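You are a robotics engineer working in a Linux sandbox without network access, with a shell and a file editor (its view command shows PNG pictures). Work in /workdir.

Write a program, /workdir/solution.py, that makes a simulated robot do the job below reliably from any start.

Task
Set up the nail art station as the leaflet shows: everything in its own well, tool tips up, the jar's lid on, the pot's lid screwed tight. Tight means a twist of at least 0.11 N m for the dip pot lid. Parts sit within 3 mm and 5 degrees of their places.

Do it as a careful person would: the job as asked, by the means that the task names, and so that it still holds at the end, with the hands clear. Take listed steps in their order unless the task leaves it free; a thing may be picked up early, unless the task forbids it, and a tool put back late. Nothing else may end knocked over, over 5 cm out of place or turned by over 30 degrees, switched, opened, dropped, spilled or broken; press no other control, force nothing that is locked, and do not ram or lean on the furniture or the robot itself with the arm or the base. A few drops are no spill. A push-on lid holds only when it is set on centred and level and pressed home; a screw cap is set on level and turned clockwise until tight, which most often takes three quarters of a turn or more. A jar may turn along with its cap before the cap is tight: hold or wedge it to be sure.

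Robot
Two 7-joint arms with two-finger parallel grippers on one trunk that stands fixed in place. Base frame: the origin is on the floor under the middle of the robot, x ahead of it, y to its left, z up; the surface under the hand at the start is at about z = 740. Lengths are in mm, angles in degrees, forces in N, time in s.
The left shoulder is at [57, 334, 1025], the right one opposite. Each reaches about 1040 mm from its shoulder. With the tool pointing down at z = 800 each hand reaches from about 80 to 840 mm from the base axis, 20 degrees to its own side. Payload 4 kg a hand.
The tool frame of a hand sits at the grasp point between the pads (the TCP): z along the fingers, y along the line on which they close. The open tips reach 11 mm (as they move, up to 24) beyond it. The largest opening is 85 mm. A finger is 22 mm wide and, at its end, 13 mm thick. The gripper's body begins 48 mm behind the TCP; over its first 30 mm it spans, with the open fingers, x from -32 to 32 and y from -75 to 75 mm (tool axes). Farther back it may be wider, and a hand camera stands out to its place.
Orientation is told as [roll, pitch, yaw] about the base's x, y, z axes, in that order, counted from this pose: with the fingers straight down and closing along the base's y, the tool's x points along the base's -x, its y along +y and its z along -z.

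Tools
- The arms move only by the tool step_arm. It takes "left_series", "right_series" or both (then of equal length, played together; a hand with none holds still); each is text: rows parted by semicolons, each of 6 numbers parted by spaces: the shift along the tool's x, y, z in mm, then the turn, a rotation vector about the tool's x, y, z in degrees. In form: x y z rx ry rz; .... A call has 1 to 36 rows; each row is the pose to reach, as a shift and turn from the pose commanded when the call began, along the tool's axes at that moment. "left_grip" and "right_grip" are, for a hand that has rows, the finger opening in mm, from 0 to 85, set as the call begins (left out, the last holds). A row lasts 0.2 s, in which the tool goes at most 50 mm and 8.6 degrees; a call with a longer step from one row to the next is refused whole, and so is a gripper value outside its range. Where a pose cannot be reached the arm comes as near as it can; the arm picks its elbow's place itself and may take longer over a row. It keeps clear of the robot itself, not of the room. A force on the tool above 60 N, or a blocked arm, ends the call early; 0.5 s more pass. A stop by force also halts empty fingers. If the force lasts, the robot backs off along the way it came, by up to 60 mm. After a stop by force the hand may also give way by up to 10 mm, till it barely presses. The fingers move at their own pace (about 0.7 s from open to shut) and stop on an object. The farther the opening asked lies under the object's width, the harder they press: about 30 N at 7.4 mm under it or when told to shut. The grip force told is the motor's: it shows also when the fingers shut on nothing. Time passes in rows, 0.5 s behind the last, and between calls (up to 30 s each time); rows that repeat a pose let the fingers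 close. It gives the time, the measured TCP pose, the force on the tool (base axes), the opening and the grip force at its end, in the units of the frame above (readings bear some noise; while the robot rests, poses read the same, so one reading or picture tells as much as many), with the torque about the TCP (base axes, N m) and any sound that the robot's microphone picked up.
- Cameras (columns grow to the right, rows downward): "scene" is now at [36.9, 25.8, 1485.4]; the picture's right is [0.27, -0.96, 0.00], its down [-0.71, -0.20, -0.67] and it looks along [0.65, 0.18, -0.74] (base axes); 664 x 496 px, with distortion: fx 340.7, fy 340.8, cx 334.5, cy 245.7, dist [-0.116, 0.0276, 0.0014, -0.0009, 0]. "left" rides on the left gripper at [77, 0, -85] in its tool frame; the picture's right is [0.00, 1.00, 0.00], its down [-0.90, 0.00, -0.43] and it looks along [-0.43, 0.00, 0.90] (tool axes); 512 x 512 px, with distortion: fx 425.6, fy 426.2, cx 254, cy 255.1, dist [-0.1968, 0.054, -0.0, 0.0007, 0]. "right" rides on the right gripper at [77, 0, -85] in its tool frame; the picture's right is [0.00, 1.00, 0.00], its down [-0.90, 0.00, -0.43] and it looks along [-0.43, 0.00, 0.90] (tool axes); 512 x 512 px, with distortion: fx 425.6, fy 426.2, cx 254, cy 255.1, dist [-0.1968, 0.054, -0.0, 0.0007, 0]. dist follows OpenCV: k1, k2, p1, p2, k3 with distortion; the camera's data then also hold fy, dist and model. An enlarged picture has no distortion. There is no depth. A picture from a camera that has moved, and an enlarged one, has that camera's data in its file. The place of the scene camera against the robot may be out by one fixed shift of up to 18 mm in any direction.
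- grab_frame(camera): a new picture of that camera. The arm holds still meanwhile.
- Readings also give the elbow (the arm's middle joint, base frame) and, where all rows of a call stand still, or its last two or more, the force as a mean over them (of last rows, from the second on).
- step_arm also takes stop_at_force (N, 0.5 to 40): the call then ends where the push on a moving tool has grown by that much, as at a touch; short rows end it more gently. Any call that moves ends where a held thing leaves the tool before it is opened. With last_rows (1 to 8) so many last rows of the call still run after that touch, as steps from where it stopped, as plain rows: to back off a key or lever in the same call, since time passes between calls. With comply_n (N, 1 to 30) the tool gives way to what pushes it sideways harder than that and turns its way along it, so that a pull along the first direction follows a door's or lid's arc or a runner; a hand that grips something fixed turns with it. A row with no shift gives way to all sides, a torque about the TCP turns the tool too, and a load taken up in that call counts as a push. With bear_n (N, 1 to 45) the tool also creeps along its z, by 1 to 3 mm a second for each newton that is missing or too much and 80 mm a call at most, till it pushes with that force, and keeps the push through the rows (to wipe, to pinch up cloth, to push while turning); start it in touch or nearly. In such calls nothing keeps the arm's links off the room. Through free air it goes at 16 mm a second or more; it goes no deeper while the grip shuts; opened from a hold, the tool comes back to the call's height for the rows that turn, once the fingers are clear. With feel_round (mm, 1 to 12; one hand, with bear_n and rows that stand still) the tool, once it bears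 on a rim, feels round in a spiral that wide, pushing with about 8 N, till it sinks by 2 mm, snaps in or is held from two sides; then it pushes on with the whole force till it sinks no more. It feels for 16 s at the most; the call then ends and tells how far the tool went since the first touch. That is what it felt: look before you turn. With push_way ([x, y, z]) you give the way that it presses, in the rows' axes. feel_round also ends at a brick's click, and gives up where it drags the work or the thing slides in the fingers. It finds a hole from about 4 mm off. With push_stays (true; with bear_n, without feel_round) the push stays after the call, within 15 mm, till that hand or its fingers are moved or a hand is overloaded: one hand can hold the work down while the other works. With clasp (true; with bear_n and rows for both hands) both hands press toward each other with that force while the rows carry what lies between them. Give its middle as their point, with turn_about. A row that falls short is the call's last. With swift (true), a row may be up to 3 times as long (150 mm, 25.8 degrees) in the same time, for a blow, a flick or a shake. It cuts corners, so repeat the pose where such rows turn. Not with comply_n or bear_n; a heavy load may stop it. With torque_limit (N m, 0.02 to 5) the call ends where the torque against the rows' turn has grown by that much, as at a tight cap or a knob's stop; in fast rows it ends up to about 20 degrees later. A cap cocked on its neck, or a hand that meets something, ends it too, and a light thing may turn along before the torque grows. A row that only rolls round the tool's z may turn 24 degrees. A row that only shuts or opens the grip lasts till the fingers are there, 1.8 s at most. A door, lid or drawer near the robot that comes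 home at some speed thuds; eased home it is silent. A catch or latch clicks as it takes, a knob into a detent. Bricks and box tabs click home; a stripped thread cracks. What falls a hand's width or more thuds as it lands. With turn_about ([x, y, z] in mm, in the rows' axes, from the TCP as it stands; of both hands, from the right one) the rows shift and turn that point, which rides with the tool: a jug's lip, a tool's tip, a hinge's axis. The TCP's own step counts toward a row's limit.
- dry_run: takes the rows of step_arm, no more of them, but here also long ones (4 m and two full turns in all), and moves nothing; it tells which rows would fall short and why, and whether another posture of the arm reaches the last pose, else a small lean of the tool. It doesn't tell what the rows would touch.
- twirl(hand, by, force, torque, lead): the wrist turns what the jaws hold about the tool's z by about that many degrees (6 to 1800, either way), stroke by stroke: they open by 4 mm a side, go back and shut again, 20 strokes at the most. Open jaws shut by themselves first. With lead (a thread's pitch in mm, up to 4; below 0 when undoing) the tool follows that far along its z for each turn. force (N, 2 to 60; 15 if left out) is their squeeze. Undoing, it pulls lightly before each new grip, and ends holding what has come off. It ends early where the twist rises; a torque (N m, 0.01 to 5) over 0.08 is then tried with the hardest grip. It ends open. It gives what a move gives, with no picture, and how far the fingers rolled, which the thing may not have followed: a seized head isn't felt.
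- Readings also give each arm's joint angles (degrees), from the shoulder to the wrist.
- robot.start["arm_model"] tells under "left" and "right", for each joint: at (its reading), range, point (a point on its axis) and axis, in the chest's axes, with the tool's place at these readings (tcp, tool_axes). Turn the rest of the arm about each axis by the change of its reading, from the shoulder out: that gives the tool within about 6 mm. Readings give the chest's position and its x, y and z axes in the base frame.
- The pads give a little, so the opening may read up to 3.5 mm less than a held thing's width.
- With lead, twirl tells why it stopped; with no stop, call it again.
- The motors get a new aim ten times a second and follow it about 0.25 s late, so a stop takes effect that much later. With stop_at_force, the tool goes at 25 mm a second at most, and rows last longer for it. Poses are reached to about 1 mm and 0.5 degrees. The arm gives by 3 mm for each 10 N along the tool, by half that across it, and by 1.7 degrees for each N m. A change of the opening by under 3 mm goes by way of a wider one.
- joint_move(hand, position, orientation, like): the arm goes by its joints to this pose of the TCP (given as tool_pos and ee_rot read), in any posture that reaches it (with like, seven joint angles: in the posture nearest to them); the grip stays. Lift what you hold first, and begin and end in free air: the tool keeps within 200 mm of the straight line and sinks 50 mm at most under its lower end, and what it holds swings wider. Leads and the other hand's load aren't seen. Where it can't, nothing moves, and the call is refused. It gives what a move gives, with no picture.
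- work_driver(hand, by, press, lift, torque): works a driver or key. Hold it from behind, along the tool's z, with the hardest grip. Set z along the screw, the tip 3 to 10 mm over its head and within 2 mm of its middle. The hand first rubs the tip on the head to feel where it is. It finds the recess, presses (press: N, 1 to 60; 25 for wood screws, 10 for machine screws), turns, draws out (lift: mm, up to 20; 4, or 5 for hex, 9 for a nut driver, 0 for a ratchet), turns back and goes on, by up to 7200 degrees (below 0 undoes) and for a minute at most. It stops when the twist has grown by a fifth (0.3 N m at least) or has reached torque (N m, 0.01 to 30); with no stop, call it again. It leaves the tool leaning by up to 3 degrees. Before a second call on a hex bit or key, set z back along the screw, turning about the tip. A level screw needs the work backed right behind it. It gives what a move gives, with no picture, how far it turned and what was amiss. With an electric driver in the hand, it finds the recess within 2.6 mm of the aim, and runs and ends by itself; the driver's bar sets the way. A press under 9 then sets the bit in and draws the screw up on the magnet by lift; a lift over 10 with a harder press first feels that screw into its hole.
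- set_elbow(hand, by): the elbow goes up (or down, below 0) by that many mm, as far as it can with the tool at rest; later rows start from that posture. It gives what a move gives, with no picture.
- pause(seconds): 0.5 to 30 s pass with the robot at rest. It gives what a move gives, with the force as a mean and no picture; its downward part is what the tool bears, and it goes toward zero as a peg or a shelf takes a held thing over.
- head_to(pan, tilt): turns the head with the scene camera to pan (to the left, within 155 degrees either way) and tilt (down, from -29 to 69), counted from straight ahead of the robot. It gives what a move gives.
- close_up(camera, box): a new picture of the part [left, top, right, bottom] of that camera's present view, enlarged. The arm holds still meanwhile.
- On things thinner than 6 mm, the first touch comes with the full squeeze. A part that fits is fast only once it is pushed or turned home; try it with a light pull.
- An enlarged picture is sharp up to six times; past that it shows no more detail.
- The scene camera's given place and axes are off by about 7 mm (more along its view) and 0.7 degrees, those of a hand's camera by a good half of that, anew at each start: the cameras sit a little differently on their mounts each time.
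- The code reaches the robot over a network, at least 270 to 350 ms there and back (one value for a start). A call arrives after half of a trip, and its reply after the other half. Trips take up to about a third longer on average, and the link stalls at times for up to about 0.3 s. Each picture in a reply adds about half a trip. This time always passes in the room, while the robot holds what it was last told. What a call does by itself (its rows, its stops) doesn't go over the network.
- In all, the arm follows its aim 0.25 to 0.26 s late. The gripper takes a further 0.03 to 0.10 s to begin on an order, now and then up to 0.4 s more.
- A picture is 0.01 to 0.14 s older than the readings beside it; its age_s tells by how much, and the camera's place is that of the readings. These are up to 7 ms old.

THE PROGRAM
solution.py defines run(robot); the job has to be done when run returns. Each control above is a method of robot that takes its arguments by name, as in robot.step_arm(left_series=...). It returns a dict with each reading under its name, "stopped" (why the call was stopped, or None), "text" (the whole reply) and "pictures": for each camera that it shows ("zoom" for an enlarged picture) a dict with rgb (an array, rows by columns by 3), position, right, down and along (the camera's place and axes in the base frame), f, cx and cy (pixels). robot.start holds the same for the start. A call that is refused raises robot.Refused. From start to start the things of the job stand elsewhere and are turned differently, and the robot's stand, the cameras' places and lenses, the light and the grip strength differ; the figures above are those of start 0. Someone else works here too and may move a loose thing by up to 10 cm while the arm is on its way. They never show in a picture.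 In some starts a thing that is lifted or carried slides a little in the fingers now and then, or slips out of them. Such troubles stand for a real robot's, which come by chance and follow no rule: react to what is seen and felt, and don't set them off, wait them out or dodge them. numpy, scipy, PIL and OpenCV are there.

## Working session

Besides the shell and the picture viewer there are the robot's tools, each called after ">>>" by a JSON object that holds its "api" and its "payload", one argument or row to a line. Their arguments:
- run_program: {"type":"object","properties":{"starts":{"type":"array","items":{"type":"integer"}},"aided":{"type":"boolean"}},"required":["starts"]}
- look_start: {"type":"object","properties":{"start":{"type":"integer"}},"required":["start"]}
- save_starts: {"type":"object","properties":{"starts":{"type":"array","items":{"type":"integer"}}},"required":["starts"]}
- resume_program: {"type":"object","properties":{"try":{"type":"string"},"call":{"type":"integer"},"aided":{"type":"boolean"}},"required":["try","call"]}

Start 0 reads:
t: 0.0
left_tool_pos: [468.9, 274.7, 1014.9]
left_ee_rot: [0.0, 0.0, 0.0]
left_contact_force: [0.4, -0.2, -0.2]
left_moment: [0.02, 0.0, 0.01]
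left_width: 85.0
left_grasp_force: 0.0
left_joint angles: [-38.4, 35.7, -77.2, 91.9, 35.2, 81.0, 137.8]
left_elbow: [240.1, 487.6, 1371.3]
right_tool_pos: [524.3, -142.7, 1020.9]
right_ee_rot: [0.0, 0.0, 0.0]
right_contact_force: [0.1, -0.9, 0.4]
right_moment: [-0.04, -0.01, -0.01]
right_width: 85.1
right_grasp_force: 0.1
right_joint angles: [0.7, 32.1, -37.2, 74.1, 19.1, 79.9, 143.1]
right_elbow: [280.5, -334.6, 1383.6]
chest position: [0.0, 0.1, 1024.9]
chest axes: [[1.0, -0.0002, 0.0], [0.0002, 1.0, 0.0], [0.0, 0.0, 1.0]]
head pan, tilt: [15.5, 47.9]
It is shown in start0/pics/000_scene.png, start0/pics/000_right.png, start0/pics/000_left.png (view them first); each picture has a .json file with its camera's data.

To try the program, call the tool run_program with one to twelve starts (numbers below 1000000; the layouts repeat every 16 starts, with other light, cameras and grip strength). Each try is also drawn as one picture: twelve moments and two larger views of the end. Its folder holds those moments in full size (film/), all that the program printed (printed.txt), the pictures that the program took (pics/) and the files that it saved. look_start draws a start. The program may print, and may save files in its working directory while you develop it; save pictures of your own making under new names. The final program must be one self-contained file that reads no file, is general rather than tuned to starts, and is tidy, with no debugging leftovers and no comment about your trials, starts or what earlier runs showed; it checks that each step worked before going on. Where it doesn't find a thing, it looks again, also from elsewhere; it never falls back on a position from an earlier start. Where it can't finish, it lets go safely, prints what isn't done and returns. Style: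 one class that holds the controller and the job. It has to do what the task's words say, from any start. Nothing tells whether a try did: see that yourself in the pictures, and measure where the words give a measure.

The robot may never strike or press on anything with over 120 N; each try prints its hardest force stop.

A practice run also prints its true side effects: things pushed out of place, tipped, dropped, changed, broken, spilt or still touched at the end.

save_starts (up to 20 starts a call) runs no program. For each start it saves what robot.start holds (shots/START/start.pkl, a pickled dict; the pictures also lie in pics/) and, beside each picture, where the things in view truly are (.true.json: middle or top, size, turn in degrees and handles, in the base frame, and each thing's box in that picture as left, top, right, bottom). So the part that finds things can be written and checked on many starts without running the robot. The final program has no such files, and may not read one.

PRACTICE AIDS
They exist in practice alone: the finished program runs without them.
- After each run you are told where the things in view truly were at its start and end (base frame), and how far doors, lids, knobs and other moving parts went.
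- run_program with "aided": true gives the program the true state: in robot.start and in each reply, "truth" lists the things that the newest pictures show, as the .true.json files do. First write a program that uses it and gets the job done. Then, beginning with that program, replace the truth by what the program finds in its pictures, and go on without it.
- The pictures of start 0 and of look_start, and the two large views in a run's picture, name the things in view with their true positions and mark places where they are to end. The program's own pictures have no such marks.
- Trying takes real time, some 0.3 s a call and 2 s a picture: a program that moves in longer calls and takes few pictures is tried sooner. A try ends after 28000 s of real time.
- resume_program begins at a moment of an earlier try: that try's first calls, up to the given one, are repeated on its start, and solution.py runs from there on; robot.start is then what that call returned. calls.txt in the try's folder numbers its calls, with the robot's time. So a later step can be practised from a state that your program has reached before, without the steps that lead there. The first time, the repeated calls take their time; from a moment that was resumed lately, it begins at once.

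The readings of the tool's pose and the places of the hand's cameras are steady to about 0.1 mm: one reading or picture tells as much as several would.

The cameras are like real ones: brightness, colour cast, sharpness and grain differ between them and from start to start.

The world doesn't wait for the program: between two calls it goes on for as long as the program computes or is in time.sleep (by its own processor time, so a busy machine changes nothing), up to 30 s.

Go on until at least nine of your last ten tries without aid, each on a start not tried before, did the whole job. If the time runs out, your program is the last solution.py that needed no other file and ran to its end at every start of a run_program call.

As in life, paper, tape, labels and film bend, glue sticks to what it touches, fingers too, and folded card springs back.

```bash
cd /workdir; ls -laR . | head -50; cat start0/pics/*.json; nproc; free -g; python3 -V
```

```text
.:
total 16
drwxr-xr-x  4 agent agent 4096 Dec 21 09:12 .
drwxr-xr-x 22 root  root  4096 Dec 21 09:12 ..
drwxr-xr-x  2 agent agent 4096 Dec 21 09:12 pics
drwxr-xr-x  3 agent agent 4096 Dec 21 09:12 start0

./pics:
total 8
drwxr-xr-x 2 agent agent 4096 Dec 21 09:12 .
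drwxr-xr-x 4 agent agent 4096 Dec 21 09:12 ..

./start0:
total 12
drwxr-xr-x 3 agent agent 4096 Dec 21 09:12 .
drwxr-xr-x 4 agent agent 4096 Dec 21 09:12 ..
drwxr-xr-x 2 agent agent 4096 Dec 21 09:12 pics

./start0/pics:
total 1096
drwxr-xr-x 2 agent agent   4096 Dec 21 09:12 .
drwxr-xr-x 3 agent agent   4096 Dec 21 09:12 ..
-rw-r--r-- 1 agent agent    268 Jan  1  1970 000_left.json
-rw-r--r-- 1 agent agent 324105 Jan  1  1970 000_left.png
-rw-r--r-- 1 agent agent    270 Jan  1  1970 000_right.json
-rw-r--r-- 1 agent agent 327933 Jan  1  1970 000_right.png
-rw-r--r-- 1 agent agent    272 Jan  1  1970 000_scene.json
-rw-r--r-- 1 agent agent 441603 Jan  1  1970 000_scene.png
{"position": [391.3, 274.3, 1098.6], "right": [-0.0003, 1.0, -0.0009], "down": [0.9023, 0.0007, 0.431], "along": [0.431, -0.0007, -0.9023], "f": 425.6, "cx": 254.0, "cy": 255.1, "fy": 426.2, "dist": [-0.1968, 0.054, -0.0, 0.0007, 0], "model": "radial", "age_s": 0.043}{"position": [449.1, -142.9, 1104.7], "right": [-0.0007, 1.0, -0.0008], "down": [0.9023, 0.001, 0.4312], "along": [0.4312, -0.0005, -0.9023], "f": 425.6, "cx": 254.0, "cy": 255.1, "fy": 426.2, "dist": [-0.1968, 0.054, -0.0, 0.0007, 0], "model": "radial", "age_s": 0.022}{"position": [36.9, 25.8, 1485.4], "right": [0.2675, -0.9636, 0.0], "down": [-0.7146, -0.1984, -0.6708], "along": [0.6463, 0.1794, -0.7417], "f": 340.7, "cx": 334.5, "cy": 245.7, "fy": 340.8, "dist": [-0.116, 0.0276, 0.0014, -0.0009, 0], "model": "radial", "age_s": 0.017}2
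               total        used        free      shared  buff/cache   available
Mem:               3           0           3           0           0           3
Swap:              0           0           0
Python 3.13.15
```

View /workdir/start0/pics/000_scene.png

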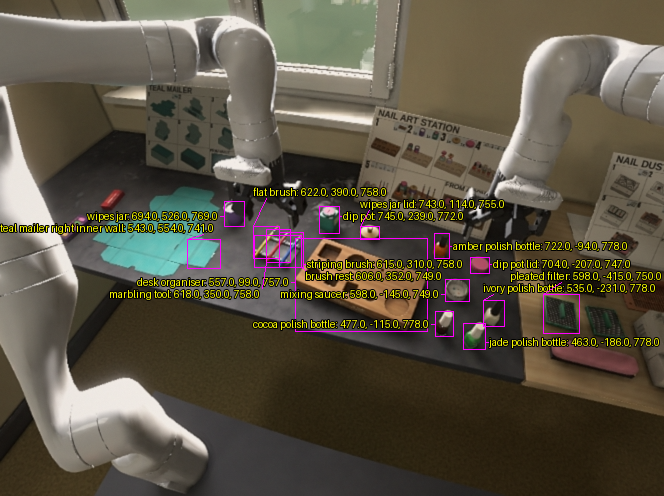

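View /workdir/start0/pics/000_right.png

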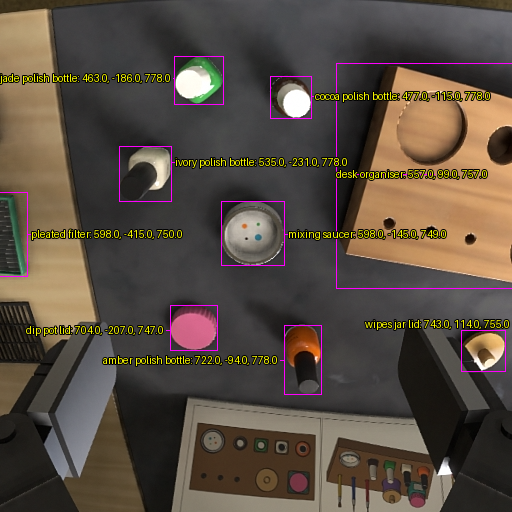

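View /workdir/start0/pics/000_left.png

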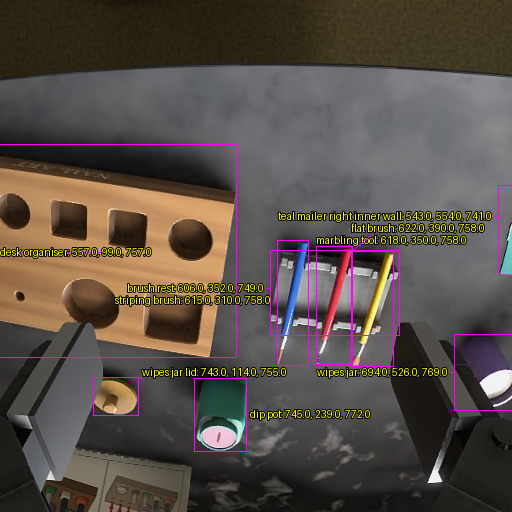

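>>> {"api": "save_starts", "payload": {
  "starts": [0,1,2,3,4,5,6,7,8,9,10,11,12,13,14,15]
}}

```text
shots/0: start.pkl, pics/000_scene.true.json, pics/000_right.true.json, pics/000_left.true.json
shots/1: start.pkl, pics/000_scene.true.json, pics/000_right.true.json, pics/000_left.true.json
shots/2: start.pkl, pics/000_scene.true.json, pics/000_right.true.json, pics/000_left.true.json
shots/3: start.pkl, pics/000_scene.true.json, pics/000_right.true.json, pics/000_left.true.json
shots/4: start.pkl, pics/000_scene.true.json, pics/000_right.true.json, pics/000_left.true.json
shots/5: start.pkl, pics/000_scene.true.json, pics/000_right.true.json, pics/000_left.true.json
shots/6: start.pkl, pics/000_scene.true.json, pics/000_right.true.json, pics/000_left.true.json
shots/7: start.pkl, pics/000_scene.true.json, pics/000_right.true.json, pics/000_left.true.json
shots/8: start.pkl, pics/000_scene.true.json, pics/000_right.true.json, pics/000_left.true.json
shots/9: start.pkl, pics/000_scene.true.json, pics/000_right.true.json, pics/000_left.true.json
shots/10: start.pkl, pics/000_scene.true.json, pics/000_right.true.json, pics/000_left.true.json
shots/11: start.pkl, pics/000_scene.true.json, pics/000_right.true.json, pics/000_left.true.json
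shots/12: start.pkl, pics/000_scene.true.json, pics/000_right.true.json, pics/000_left.true.json
shots/13: start.pkl, pics/000_scene.true.json, pics/000_right.true.json, pics/000_left.true.json
shots/14: start.pkl, pics/000_scene.true.json, pics/000_right.true.json, pics/000_left.true.json
shots/15: start.pkl, pics/000_scene.true.json, pics/000_right.true.json, pics/000_left.true.json
```

>>> {"api": "look_start", "payload": {
  "start": 1
}}

```text
t: 0.0
left_tool_pos: [492.8, 229.2, 1038.6]
left_ee_rot: [0.0, 0.0, 0.0]
left_contact_force: [0.7, 0.3, -0.2]
left_moment: [0.0, 0.0, 0.0]
left_width: 85.1
left_grasp_force: 0.1
left_joint angles: [-7.5, 22.1, -30.1, 83.6, 11.1, 77.3, 156.8]
left_elbow: [213.4, 355.1, 1414.5]
right_tool_pos: [447.4, -105.0, 1076.7]
right_ee_rot: [0.0, 0.0, 0.0]
right_contact_force: [0.3, 0.0, -0.2]
right_moment: [-0.02, -0.01, -0.01]
right_width: 85.2
right_grasp_force: 0.0
right_joint angles: [13.1, 20.9, -25.3, 77.2, 8.8, 83.8, 142.1]
right_elbow: [203.0, -302.6, 1417.3]
chest position: [-0.1, -0.0, 1024.9]
chest axes: [[1.0, -0.0002, 0.0], [0.0002, 1.0, 0.0], [0.0, 0.0, 1.0]]
head pan, tilt: [9.8, 48.7]
pictures: runs/002_start1/pics/000_scene.png, runs/002_start1/pics/000_right.png, runs/002_start1/pics/000_left.png
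```

```bash
cd /workdir; ls shots/0 shots/0/pics; cat shots/0/pics/000_scene.true.json; echo; python3 -c "
import pickle,pprint
d=pickle.load(open('shots/0/start.pkl','rb'))
for k,v in d.items():
    if k=='pictures':
        for c,p in v.items(): print(c,{a:(b if a!='rgb' else b.shape) for a,b in p.items()})
    else: print(k,repr(v))
"; pip list 2>/dev/null
```

```text
shots/0:
pics
start.pkl

shots/0/pics:
000_left.json
000_left.png
000_left.true.json
000_right.json
000_right.png
000_right.true.json
000_scene.json
000_scene.png
000_scene.true.json
{"time_s": 0.0, "things": [{"name": "desk organiser", "centre": [557.0, 99.0, 757.0], "size": [300.0, 160.0, 34.0], "yaw": -100.0, "tilt": 0, "foot_top_z": [740.0, 774.0], "box": [295, 238, 427, 331]}, {"name": "amber polish bottle", "centre": [722.0, -94.0, 778.0], "size": [35.0, 35.0, 76.0], "yaw": -38.0, "tilt": 0, "foot_top_z": [740.0, 816.0], "box": [434, 233, 449, 258]}, {"name": "ivory polish bottle", "centre": [535.0, -231.0, 778.0], "size": [30.0, 30.0, 76.0], "yaw": 176.0, "tilt": 0, "foot_top_z": [740.0, 816.0], "box": [483, 300, 504, 326]}, {"name": "jade polish bottle", "centre": [463.0, -186.0, 778.0], "size": [30.0, 30.0, 76.0], "yaw": -52.0, "tilt": 0, "foot_top_z": [740.0, 816.0], "box": [463, 323, 485, 349]}, {"name": "cocoa polish bottle", "centre": [477.0, -115.0, 778.0], "size": [30.0, 30.0, 76.0], "yaw": 53.0, "tilt": 0, "foot_top_z": [740.0, 816.0], "box": [435, 311, 453, 336]}, {"name": "mixing saucer", "centre": [598.0, -145.0, 749.0], "size": [56.0, 56.0, 18.0], "yaw": 79.0, "tilt": 0, "foot_top_z": [740.0, 758.0], "box": [445, 279, 469, 301]}, {"name": "dip pot", "centre": [745.0, 239.0, 772.0], "size": [50.0, 50.0, 64.0], "yaw": 168.0, "tilt": 0, "foot_top_z": [740.0, 804.0], "box": [319, 206, 339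, 233]}, {"name": "wipes jar", "centre": [694.0, 526.0, 769.0], "size": [52.0, 52.0, 58.0], "yaw": 154.0, "tilt": 0, "foot_top_z": [740.0, 798.0], "box": [224, 201, 244, 226]}, {"name": "wipes jar lid", "centre": [743.0, 114.0, 755.0], "size": [54.0, 54.0, 30.0], "yaw": -135.0, "tilt": 0, "foot_top_z": [740.0, 770.0], "box": [360, 226, 379, 239]}, {"name": "marbling tool", "centre": [618.0, 350.0, 758.0], "size": [8.0, 8.0, 134.0], "yaw": -98.0, "tilt": 90, "foot_top_z": [754.0, 762.0], "box": [266, 229, 290, 262]}, {"name": "striping brush", "centre": [615.0, 310.0, 758.0], "size": [8.0, 8.0, 140.0], "yaw": -98.0, "tilt": 90, "foot_top_z": [754.0, 762.0], "box": [279, 232, 303, 267]}, {"name": "flat brush", "centre": [622.0, 390.0, 758.0], "size": [8.0, 8.0, 131.0], "yaw": -98.0, "tilt": 90, "foot_top_z": [754.0, 762.0], "box": [253, 226, 279, 258]}, {"name": "dip pot lid", "centre": [704.0, -207.0, 747.0], "size": [47.0, 47.0, 14.0], "yaw": 166.0, "tilt": 0, "foot_top_z": [740.0, 754.0], "box": [470, 257, 489, 273]}, {"name": "brush rest", "centre": [606.0, 352.0, 749.0], "size": [112.0, 72.0, 18.0], "yaw": -98.0, "tilt": 0, "foot_top_z": [740.0, 758.0], "box": [254, 235, 301, 267]}, {"name": "pleated filter", "centre": [598.0, -415.0, 750.0], "size": [79.0, 84.0, 21.0], "yaw": -94.0, "tilt": 0, "foot_top_z": [740.0, 761.0], "box": [543, 294, 579, 333]}, {"name": "teal mailer right inner wall", "centre": [543.0, 554.0, 741.0], "handles": [[543.0, 534.0, 741.0]], "moves": "turns", "axis": [-1.0, 0.0, 0.0], "pivot": [543.0, 582.0, 741.0], "now": -0.0, "shut_open": [90.0, 0.0], "box": [187, 239, 220, 268]}]}
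stopped None
text 't: 0.0\nleft_tool_pos: [468.9, 274.7, 1014.9]\nleft_ee_rot: [0.0, 0.0, 0.0]\nleft_contact_force: [0.4, -0.2, -0.2]\nleft_moment: [0.02, 0.0, 0.01]\nleft_width: 85.0\nleft_grasp_force: 0.0\nleft_joint angles: [-38.4, 35.7, -77.2, 91.9, 35.2, 81.0, 137.8]\nleft_elbow: [240.1, 487.6, 1371.3]\nright_tool_pos: [524.3, -142.7, 1020.9]\nright_ee_rot: [0.0, 0.0, 0.0]\nright_contact_force: [0.1, -0.9, 0.4]\nright_moment: [-0.04, -0.01, -0.01]\nright_width: 85.1\nright_grasp_force: 0.1\nright_joint angles: [0.7, 32.1, -37.2, 74.1, 19.1, 79.9, 143.1]\nright_elbow: [280.5, -334.6, 1383.6]\nchest position: [0.0, 0.1, 1024.9]\nchest axes: [[1.0, -0.0002, 0.0], [0.0002, 1.0, 0.0], [0.0, 0.0, 1.0]]\nhead pan, tilt: [15.5, 47.9]'
t 0.0
left_tool_pos [468.9, 274.7, 1014.9]
left_ee_rot [0.0, 0.0, 0.0]
left_contact_force [0.4, -0.2, -0.2]
left_moment [0.02, 0.0, 0.01]
left_width 85.0
left_grasp_force 0.0
left_joint angles [-38.4, 35.7, -77.2, 91.9, 35.2, 81.0, 137.8]
left_elbow [240.1, 487.6, 1371.3]
right_tool_pos [524.3, -142.7, 1020.9]
right_ee_rot [0.0, 0.0, 0.0]
right_contact_force [0.1, -0.9, 0.4]
right_moment [-0.04, -0.01, -0.01]
right_width 85.1
right_grasp_force 0.1
right_joint angles [0.7, 32.1, -37.2, 74.1, 19.1, 79.9, 143.1]
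right_elbow [280.5, -334.6, 1383.6]
chest position [0.0, 0.1, 1024.9]
chest axes [[1.0, -0.0002, 0.0], [0.0002, 1.0, 0.0], [0.0, 0.0, 1.0]]
head pan, tilt [15.5, 47.9]
scene {'position': array([  36.9,   25.8, 1485.4]), 'right': array([ 0.2675, -0.9636,  0.    ]), 'down': array([-0.7146, -0.1984, -0.6708]), 'along': array([ 0.6463,  0.1794, -0.7417]), 'f': 340.7, 'cx': 334.5, 'cy': 245.7, 'fy': 340.8, 'dist': array([-0.116 ,  0.0276,  0.0014, -0.0009,  0.    ]), 'model': 'radial', 'age_s': 0.017, 'rgb': (496, 664, 3)}
right {'position': array([ 449.1, -142.9, 1104.7]), 'right': array([-7.e-04,  1.e+00, -8.e-04]), 'down': array([0.9023, 0.001 , 0.4312]), 'along': array([ 4.312e-01, -5.000e-04, -9.023e-01]), 'f': 425.6, 'cx': 254.0, 'cy': 255.1, 'fy': 426.2, 'dist': array([-0.1968,  0.054 , -0.    ,  0.0007,  0.    ]), 'model': 'radial', 'age_s': 0.022, 'rgb': (512, 512, 3)}
left {'position': array([ 391.3,  274.3, 1098.6]), 'right': array([-3.e-04,  1.e+00, -9.e-04]), 'down': array([9.023e-01, 7.000e-04, 4.310e-01]), 'along': array([ 4.310e-01, -7.000e-04, -9.023e-01]), 'f': 425.6, 'cx': 254.0, 'cy': 255.1, 'fy': 426.2, 'dist': array([-0.1968,  0.054 , -0.    ,  0.0007,  0.    ]), 'model': 'radial', 'age_s': 0.043, 'rgb': (512, 512, 3)}
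arm_model {'left': {'at': [-38.45, 35.74, -77.16, 91.93, 35.22, 80.96, 137.82], 'range': [[-175.0, 175.0], [-126.0, 126.0], [-175.0, 175.0], [2.0, 145.0], [-175.0, 175.0], [-117.0, 117.0], [-175.0, 175.0]], 'point': [[60.0, 330.0, -128.4], [56.7, 334.2, 0.0], [148.9, 415.6, 170.8], [242.1, 487.8, 345.1], [391.6, 345.3, 316.0], [468.9, 274.9, 299.4], [468.8, 274.8, 132.0]], 'axis': [[0.0, 0.0, -1.0], [-0.6218, 0.7832, 0.0], [0.4575, 0.3632, 0.8117], [0.4816, 0.6661, -0.5695], [0.7317, -0.6633, -0.157], [0.6716, 0.7409, 0.0001], [0.0001, 0.0, -1.0]], 'slides': [False, False, False, False, False, False, False], 'tcp': [468.9, 274.8, -10.1], 'tool_axes': [[-1.0, 0.0001, -0.0001], [0.0001, 1.0, 0.0], [0.0001, 0.0, -1.0]]}, 'right': {'at': [0.74, 32.11, -37.19, 74.09, 19.05, 79.92, 143.06], 'range': [[-175.0, 175.0], [-126.0, 126.0], [-175.0, 175.0], [2.0, 145.0], [-175.0, 175.0], [-117.0, 117.0], [-175.0, 175.0]], 'point': [[60.0, -330.0, -128.4], [60.1, -335.4, 0.0], [172.0, -340.3, 178.2], [280.5, -333.8, 358.4], [441.2, -205.5, 324.0], [524.5, -142.7, 305.5], [524.4, -142.6, 138.0]], 'axis': [[0.0, 0.0, 1.0], [-0.0128, 0.9999, 0.0], [-0.5315, -0.0068, -0.847], [-0.5222, 0.79, 0.3213], [-0.7871, -0.5915, 0.175], [-0.6008, 0.7994, 0.0], [0.0, 0.0, 1.0]], 'slides': [False, False, False, False, False, False, False], 'tcp': [524.4, -142.6, -4.0], 'tool_axes': [[-1.0, 0.0002, 0.0], [0.0002, 1.0, 0.0], [0.0, 0.0, -1.0]]}}
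```

View /workdir/runs/002_start1/pics/000_scene.png

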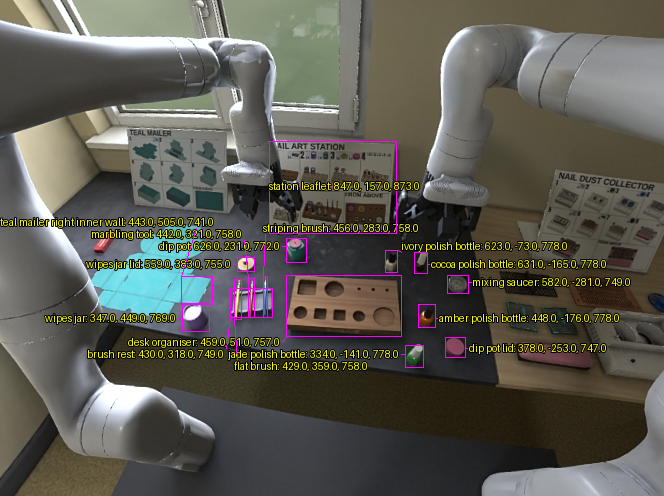

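```bash
cd /workdir; mkdir -p dev; cat > dev/list.py <<'E'
import json,pickle
for s in range(16):
    T={}
    for c in ('scene','left','right'):
        for t in json.load(open(f'shots/{s}/pics/000_{c}.true.json'))['things']: T[t['name']]=t
    d=pickle.load(open(f'shots/{s}/start.pkl','rb'))
    print('---',s,d['left_tool_pos'],d['right_tool_pos'],d['head pan, tilt'],d['chest position'])
    for n,t in sorted(T.items()):
        print('   ',n,t['centre'],t.get('size'),t.get('yaw'),t.get('tilt'),t.get('foot_top_z'))
E
python3 dev/list.py | head -150
python3 - <<'E'
import cv2,numpy as np
for k in range(4):
    ims=[cv2.imread(f'/workdir/shots/{s}/pics/000_scene.png') for s in range(4*k,4*k+4)]
    cv2.imwrite(f'/workdir/dev/m{k}.png',np.vstack([np.hstack(ims[:2]),np.hstack(ims[2:])]))
E
```

```text
--- 0 [468.9, 274.7, 1014.9] [524.3, -142.7, 1020.9] [15.5, 47.9] [0.0, 0.1, 1024.9]
    amber polish bottle [722.0, -94.0, 778.0] [35.0, 35.0, 76.0] -38.0 0 [740.0, 816.0]
    brush rest [606.0, 352.0, 749.0] [112.0, 72.0, 18.0] -98.0 0 [740.0, 758.0]
    cocoa polish bottle [477.0, -115.0, 778.0] [30.0, 30.0, 76.0] 53.0 0 [740.0, 816.0]
    desk organiser [557.0, 99.0, 757.0] [300.0, 160.0, 34.0] -100.0 0 [740.0, 774.0]
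    dip pot [745.0, 239.0, 772.0] [50.0, 50.0, 64.0] 168.0 0 [740.0, 804.0]
    dip pot lid [704.0, -207.0, 747.0] [47.0, 47.0, 14.0] 166.0 0 [740.0, 754.0]
    flat brush [622.0, 390.0, 758.0] [8.0, 8.0, 131.0] -98.0 90 [754.0, 762.0]
    ivory polish bottle [535.0, -231.0, 778.0] [30.0, 30.0, 76.0] 176.0 0 [740.0, 816.0]
    jade polish bottle [463.0, -186.0, 778.0] [30.0, 30.0, 76.0] -52.0 0 [740.0, 816.0]
    marbling tool [618.0, 350.0, 758.0] [8.0, 8.0, 134.0] -98.0 90 [754.0, 762.0]
    mixing saucer [598.0, -145.0, 749.0] [56.0, 56.0, 18.0] 79.0 0 [740.0, 758.0]
    pleated filter [598.0, -415.0, 750.0] [79.0, 84.0, 21.0] -94.0 0 [740.0, 761.0]
    striping brush [615.0, 310.0, 758.0] [8.0, 8.0, 140.0] -98.0 90 [754.0, 762.0]
    teal mailer right inner wall [543.0, 554.0, 741.0] None None None None
    wipes jar [694.0, 526.0, 769.0] [52.0, 52.0, 58.0] 154.0 0 [740.0, 798.0]
    wipes jar lid [743.0, 114.0, 755.0] [54.0, 54.0, 30.0] -135.0 0 [740.0, 770.0]
--- 1 [492.8, 229.2, 1038.6] [447.4, -105.0, 1076.7] [9.8, 48.7] [-0.1, -0.0, 1024.9]
    amber polish bottle [448.0, -176.0, 778.0] [35.0, 35.0, 76.0] -53.0 0 [740.0, 816.0]
    brush rest [430.0, 318.0, 749.0] [112.0, 72.0, 18.0] -74.0 0 [740.0, 758.0]
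    cocoa polish bottle [631.0, -165.0, 778.0] [30.0, 30.0, 76.0] 76.0 0 [740.0, 816.0]
    desk organiser [459.0, 51.0, 757.0] [300.0, 160.0, 34.0] -85.0 0 [740.0, 774.0]
    dip pot [626.0, 231.0, 772.0] [50.0, 50.0, 64.0] 42.0 0 [740.0, 804.0]
    dip pot lid [378.0, -253.0, 747.0] [47.0, 47.0, 14.0] 118.0 0 [740.0, 754.0]
    flat brush [429.0, 359.0, 758.0] [8.0, 8.0, 131.0] -74.0 90 [754.0, 762.0]
    ivory polish bottle [623.0, -73.0, 778.0] [30.0, 30.0, 76.0] 147.0 0 [740.0, 816.0]
    jade polish bottle [334.0, -141.0, 778.0] [30.0, 30.0, 76.0] -125.0 0 [740.0, 816.0]
    marbling tool [442.0, 321.0, 758.0] [8.0, 8.0, 134.0] -74.0 90 [754.0, 762.0]
    mixing saucer [582.0, -281.0, 749.0] [56.0, 56.0, 18.0] 25.0 0 [740.0, 758.0]
    station leaflet [847.0, 157.0, 873.0] [420.0, 193.0, 265.0] -84.0 0 [740.0, 1005.0]
    striping brush [456.0, 283.0, 758.0] [8.0, 8.0, 140.0] -74.0 90 [754.0, 762.0]
    teal mailer right inner wall [443.0, 505.0, 741.0] None None None None
    wipes jar [347.0, 449.0, 769.0] [52.0, 52.0, 58.0] -177.0 0 [740.0, 798.0]
    wipes jar lid [559.0, 383.0, 755.0] [54.0, 54.0, 30.0] 81.0 0 [740.0, 770.0]
--- 2 [517.7, 165.4, 1022.9] [484.0, -247.2, 1058.9] [5.2, 52.9] [0.0, -0.0, 1024.7]
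    amber polish bottle [755.0, -181.0, 778.0] [35.0, 35.0, 76.0] -176.0 0 [740.0, 816.0]
    brush rest [572.0, 286.0, 749.0] [112.0, 72.0, 18.0] -57.0 0 [740.0, 758.0]
    cocoa polish bottle [528.0, -191.0, 778.0] [30.0, 30.0, 76.0] -170.0 0 [740.0, 816.0]
    desk organiser [504.0, 8.0, 757.0] [300.0, 160.0, 34.0] -91.0 0 [740.0, 774.0]
    dip pot [654.0, 153.0, 772.0] [50.0, 50.0, 64.0] -94.0 0 [740.0, 804.0]
    dip pot lid [452.0, -235.0, 747.0] [47.0, 47.0, 14.0] 98.0 0 [740.0, 754.0]
    flat brush [559.0, 326.0, 758.0] [8.0, 8.0, 131.0] -57.0 90 [754.0, 762.0]
    ivory polish bottle [531.0, -251.0, 778.0] [30.0, 30.0, 76.0] -155.0 0 [740.0, 816.0]
    jade polish bottle [716.0, -257.0, 778.0] [30.0, 30.0, 76.0] 152.0 0 [740.0, 816.0]
    marbling tool [582.0, 293.0, 758.0] [8.0, 8.0, 134.0] -57.0 90 [754.0, 762.0]
    mixing saucer [708.0, -59.0, 749.0] [56.0, 56.0, 18.0] -42.0 0 [740.0, 758.0]
    pleated filter [598.0, -465.0, 750.0] [79.0, 84.0, 21.0] -94.0 0 [740.0, 761.0]
    striping brush [607.0, 261.0, 758.0] [8.0, 8.0, 140.0] -57.0 90 [754.0, 762.0]
    wipes jar [676.0, 407.0, 769.0] [52.0, 52.0, 58.0] -99.0 0 [740.0, 798.0]
    wipes jar lid [511.0, 414.0, 755.0] [54.0, 54.0, 30.0] 14.0 0 [740.0, 770.0]
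    wrist rest [483.0, -520.0, 757.0] [194.0, 47.0, 35.0] -92.0 0 [740.0, 775.0]
--- 3 [449.6, 96.5, 1036.1] [489.8, -235.8, 1049.2] [9.2, 59.2] [0.1, 0.1, 1024.7]
    amber polish bottle [377.0, -233.0, 778.0] [35.0, 35.0, 76.0] -26.0 0 [740.0, 816.0]
    brush rest [395.0, 289.0, 749.0] [112.0, 72.0, 18.0] -58.0 0 [740.0, 758.0]
    cocoa polish bottle [452.0, -204.0, 778.0] [30.0, 30.0, 76.0] -144.0 0 [740.0, 816.0]
    desk organiser [394.0, -4.0, 757.0] [300.0, 160.0, 34.0] -95.0 0 [740.0, 774.0]
    dip pot [547.0, 21.0, 772.0] [50.0, 50.0, 64.0] 134.0 0 [740.0, 804.0]
    dip pot lid [707.0, -293.0, 747.0] [47.0, 47.0, 14.0] 179.0 0 [740.0, 754.0]
    flat brush [382.0, 329.0, 758.0] [8.0, 8.0, 131.0] -58.0 90 [754.0, 762.0]
    ivory polish bottle [632.0, -244.0, 778.0] [30.0, 30.0, 76.0] 57.0 0 [740.0, 816.0]
    jade polish bottle [304.0, -255.0, 778.0] [30.0, 30.0, 76.0] -116.0 0 [740.0, 816.0]
    marbling tool [405.0, 296.0, 758.0] [8.0, 8.0, 134.0] -58.0 90 [754.0, 762.0]
    mixing saucer [528.0, -270.0, 749.0] [56.0, 56.0, 18.0] 107.0 0 [740.0, 758.0]
    pleated filter [448.0, -515.0, 750.0] [79.0, 84.0, 21.0] -94.0 0 [740.0, 761.0]
    station leaflet [766.0, 69.0, 873.0] [420.0, 193.0, 265.0] -92.0 0 [740.0, 1005.0]
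    striping brush [429.0, 264.0, 758.0] [8.0, 8.0, 140.0] -58.0 90 [754.0, 762.0]
    wipes jar [592.0, 351.0, 769.0] [52.0, 52.0, 58.0] -135.0 0 [740.0, 798.0]
    wipes jar lid [575.0, 196.0, 755.0] [54.0, 54.0, 30.0] -127.0 0 [740.0, 770.0]
--- 4 [488.6, 407.8, 1090.8] [375.7, 19.5, 987.2] [11.2, 55.8] [-0.1, 0.0, 1025.0]
    amber polish bottle [534.0, -34.0, 778.0] [35.0, 35.0, 76.0] -23.0 0 [740.0, 816.0]
    brush rest [494.0, 403.0, 749.0] [112.0, 72.0, 18.0] -73.0 0 [740.0, 758.0]
    cocoa polish bottle [361.0, -179.0, 778.0] [30.0, 30.0, 76.0] 176.0 0 [740.0, 816.0]
    desk organiser [443.0, 171.0, 757.0] [300.0, 160.0, 34.0] -91.0 0 [740.0, 774.0]
    dip pot [547.0, 513.0, 772.0] [50.0, 50.0, 64.0] 9.0 0 [740.0, 804.0]
    dip pot lid [611.0, 166.0, 747.0] [47.0, 47.0, 14.0] 162.0 0 [740.0, 754.0]
    flat brush [492.0, 445.0, 758.0] [8.0, 8.0, 131.0] -73.0 90 [754.0, 762.0]
    ivory polish bottle [591.0, 233.0, 778.0] [30.0, 30.0, 76.0] -29.0 0 [740.0, 816.0]
    jade polish bottle [490.0, -189.0, 778.0] [30.0, 30.0, 76.0] 67.0 0 [740.0, 816.0]
    marbling tool [505.0, 407.0, 758.0] [8.0, 8.0, 134.0] -73.0 90 [754.0, 762.0]
    mixing saucer [574.0, -146.0, 749.0] [56.0, 56.0, 18.0] 36.0 0 [740.0, 758.0]
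    striping brush [520.0, 369.0, 758.0] [8.0, 8.0, 140.0] -73.0 90 [754.0, 762.0]
    teal mailer right inner wall [443.0, 605.0, 741.0] None None None None
    teal mailer right wall top [443.0, 635.0, 741.0] None None None None
    wipes jar [697.0, 423.0, 769.0] [52.0, 52.0, 58.0] 165.0 0 [740.0, 798.0]
    wipes jar lid [591.0, 45.0, 755.0] [54.0, 54.0, 30.0] 27.0 0 [740.0, 770.0]
--- 5 [537.6, 322.9, 997.9] [450.7, -93.1, 1074.2] [5.7, 57.0] [-0.0, -0.1, 1024.7]
    amber polish bottle [372.0, -246.0, 778.0] [35.0, 35.0, 76.0] 5.0 0 [740.0, 816.0]
    brush rest [442.0, 291.0, 749.0] [112.0, 72.0, 18.0] -121.0 0 [740.0, 758.0]
    cocoa polish bottle [551.0, -95.0, 778.0] [30.0, 30.0, 76.0] 157.0 0 [740.0, 816.0]
    desk organiser [382.0, -7.0, 757.0] [300.0, 160.0, 34.0] -82.0 0 [740.0, 774.0]
    dip pot [355.0, 418.0, 772.0] [50.0, 50.0, 64.0] -51.0 0 [740.0, 804.0]
    dip pot lid [555.0, 39.0, 747.0] [47.0, 47.0, 14.0] -154.0 0 [740.0, 754.0]
    flat brush [471.0, 320.0, 758.0] [8.0, 8.0, 131.0] -121.0 90 [754.0, 762.0]
    ivory polish bottle [459.0, -223.0, 778.0] [30.0, 30.0, 76.0] -91.0 0 [740.0, 816.0]
    jade polish bottle [383.0, -309.0, 778.0] [30.0, 30.0, 76.0] 145.0 0 [740.0, 816.0]
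    marbling tool [452.0, 284.0, 758.0] [8.0, 8.0, 134.0] -121.0 90 [754.0, 762.0]
    mixing saucer [535.0, -171.0, 749.0] [56.0, 56.0, 18.0] 105.0 0 [740.0, 758.0]
    striping brush [434.0, 249.0, 758.0] [8.0, 8.0, 140.0] -121.0 90 [754.0, 762.0]
    teal mailer right inner wall [393.0, 505.0, 741.0] None None None None
    teal mailer right wall top [393.0, 535.0, 741.0] None None None None
    wipes jar [525.0, 417.0, 769.0] [52.0, 52.0, 58.0] 57.0 0 [740.0, 798.0]
    wipes jar lid [716.0, 223.0, 755.0] [54.0, 54.0, 30.0] 53.0 0 [740.0, 770.0]
--- 6 [470.9, 271.2, 1018.5] [533.2, -104.5, 1019.3] [7.4, 54.4] [0.0, -0.0, 1024.9]
    amber polish bottle [373.0, 14.0, 778.0] [35.0, 35.0, 76.0] 39.0 0 [740.0, 816.0]
    brush rest [492.0, 394.0, 749.0] [112.0, 72.0, 18.0] -99.0 0 [740.0, 758.0]
    cocoa polish bottle [714.0, 40.0, 778.0] [30.0, 30.0, 76.0] -97.0 0 [740.0, 816.0]
    desk organiser [498.0, 90.0, 757.0] [300.0, 160.0, 34.0] -90.0 0 [740.0, 774.0]
    dip pot [709.0, 231.0, 772.0] [50.0, 50.0, 64.0] -23.0 0 [740.0, 804.0]
    dip pot lid [509.0, -211.0, 747.0] [47.0, 47.0, 14.0] 158.0 0 [740.0, 754.0]
    flat brush [508.0, 431.0, 758.0] [8.0, 8.0, 131.0] -99.0 90 [754.0, 762.0]
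    ivory polish bottle [668.0, -253.0, 778.0] [30.0, 30.0, 76.0] -107.0 0 [740.0, 816.0]
    jade polish bottle [659.0, -21.0, 778.0] [30.0, 30.0, 76.0] -57.0 0 [740.0, 816.0]
    marbling tool [503.0, 392.0, 758.0] [8.0, 8.0, 134.0] -99.0 90 [754.0, 762.0]
    mixing saucer [678.0, -145.0, 749.0] [56.0, 56.0, 18.0] -104.0 0 [740.0, 758.0]
    pleated filter [548.0, -415.0, 750.0] [79.0, 84.0, 21.0] -94.0 0 [740.0, 761.0]
    striping brush [500.0, 352.0, 758.0] [8.0, 8.0, 140.0] -99.0 90 [754.0, 762.0]
    teal mailer right inner wall [493.0, 554.0, 741.0] None None None None
    wipes jar [676.0, 404.0, 769.0] [52.0, 52.0, 58.0] 134.0 0 [740.0, 798.0]
    wipes jar lid [672.0, 119.0, 755.0] [54.0, 54.0, 30.0] 22.0 0 [740.0, 770.0]
--- 7 [489.8, 235.7, 1009.2] [504.1, -203.0, 1003.6] [8.8, 57.8] [0.0, -0.1, 1024.7]
    amber polish bottle [450.0, -282.0, 778.0] [35.0, 35.0, 76.0] 170.0 0 [740.0, 816.0]
    brush rest [483.0, 265.0, 749.0] [112.0, 72.0, 18.0] -64.0 0 [740.0, 758.0]
    cocoa polish bottle [649.0, -160.0, 778.0] [30.0, 30.0, 76.0] 26.0 0 [740.0, 816.0]
    desk organiser [439.0, 12.0, 757.0] [300.0, 160.0, 34.0] -92.0 0 [740.0, 774.0]
    dip pot [628.0, 311.0, 772.0] [50.0, 50.0, 64.0] 13.0 0 [740.0, 804.0]
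    dip pot lid [350.0, -257.0, 747.0] [47.0, 47.0, 14.0] -97.0 0 [740.0, 754.0]
    flat brush [475.0, 306.0, 758.0] [8.0, 8.0, 131.0] -64.0 90 [754.0, 762.0]
    ivory polish bottle [453.0, -194.0, 778.0] [30.0, 30.0, 76.0] 138.0 0 [740.0, 816.0]
    jade polish bottle [335.0, -182.0, 778.0] [30.0, 30.0, 76.0] 85.0 0 [740.0, 816.0]
    marbling tool [494.0, 270.0, 758.0] [8.0, 8.0, 134.0] -64.0 90 [754.0, 762.0]
    mixing saucer [597.0, -16.0, 749.0] [56.0, 56.0, 18.0] -110.0 0 [740.0, 758.0]
    pleated filter [498.0, -465.0, 750.0] [79.0, 84.0, 21.0] -94.0 0 [740.0, 761.0]
    striping brush [514.0, 236.0, 758.0] [8.0, 8.0, 140.0] -64.0 90 [754.0, 762.0]
    teal mailer right inner wall [443.0, 505.0, 741.0] None None None None
    wipes jar [585.0, 438.0, 769.0] [52.0, 52.0, 58.0] 137.0 0 [740.0, 798.0]
    wipes jar lid [330.0, 241.0, 755.0] [54.0, 54.0, 30.0] -110.0 0 [740.0, 770.0]
--- 8 [546.7, 306.6, 990.3] [516.3, -169.4, 1026.5] [5.2, 52.8] [0.1, -0.1, 1024.8]
    amber polish bottle [383.0, -105.0, 778.0] [35.0, 35.0, 76.0] 163.0 0 [740.0, 816.0]
    brush rest [417.0, 304.0, 749.0] [112.0, 72.0, 18.0] -85.0 0 [740.0, 758.0]
    cocoa polish bottle [505.0, -233.0, 778.0] [30.0, 30.0, 76.0] 92.0 0 [740.0, 816.0]
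    desk organiser [517.0, 100.0, 757.0] [300.0, 160.0, 34.0] 0.0 0 [740.0, 774.0]
    dip pot [682.0, 277.0, 772.0] [50.0, 50.0, 64.0] 38.0 0 [740.0, 804.0]
    dip pot lid [612.0, -258.0, 747.0] [47.0, 47.0, 14.0] 119.0 0 [740.0, 754.0]
    flat brush [423.0, 345.0, 758.0] [8.0, 8.0, 131.0] -85.0 90 [754.0, 762.0]
    ivory polish bottle [567.0, -58.0, 778.0] [30.0, 30.0, 76.0] 36.0 0 [740.0, 816.0]
    jade polish bottle [652.0, -161.0, 778.0] [30.0, 30.0, 76.0] -123.0 0 [740.0, 816.0]
    marbling tool [429.0, 305.0, 758.0] [8.0, 8.0, 134.0] -85.0 90 [754.0, 762.0]
    mixing saucer [486.0, -158.0, 749.0] [56.0, 56.0, 18.0] 24.0 0 [740.0, 758.0]
    striping brush [436.0, 266.0, 758.0] [8.0, 8.0, 140.0] -85.0 90 [754.0, 762.0]
    teal mailer right inner wall [493.0, 504.0, 741.0] None None None None
```

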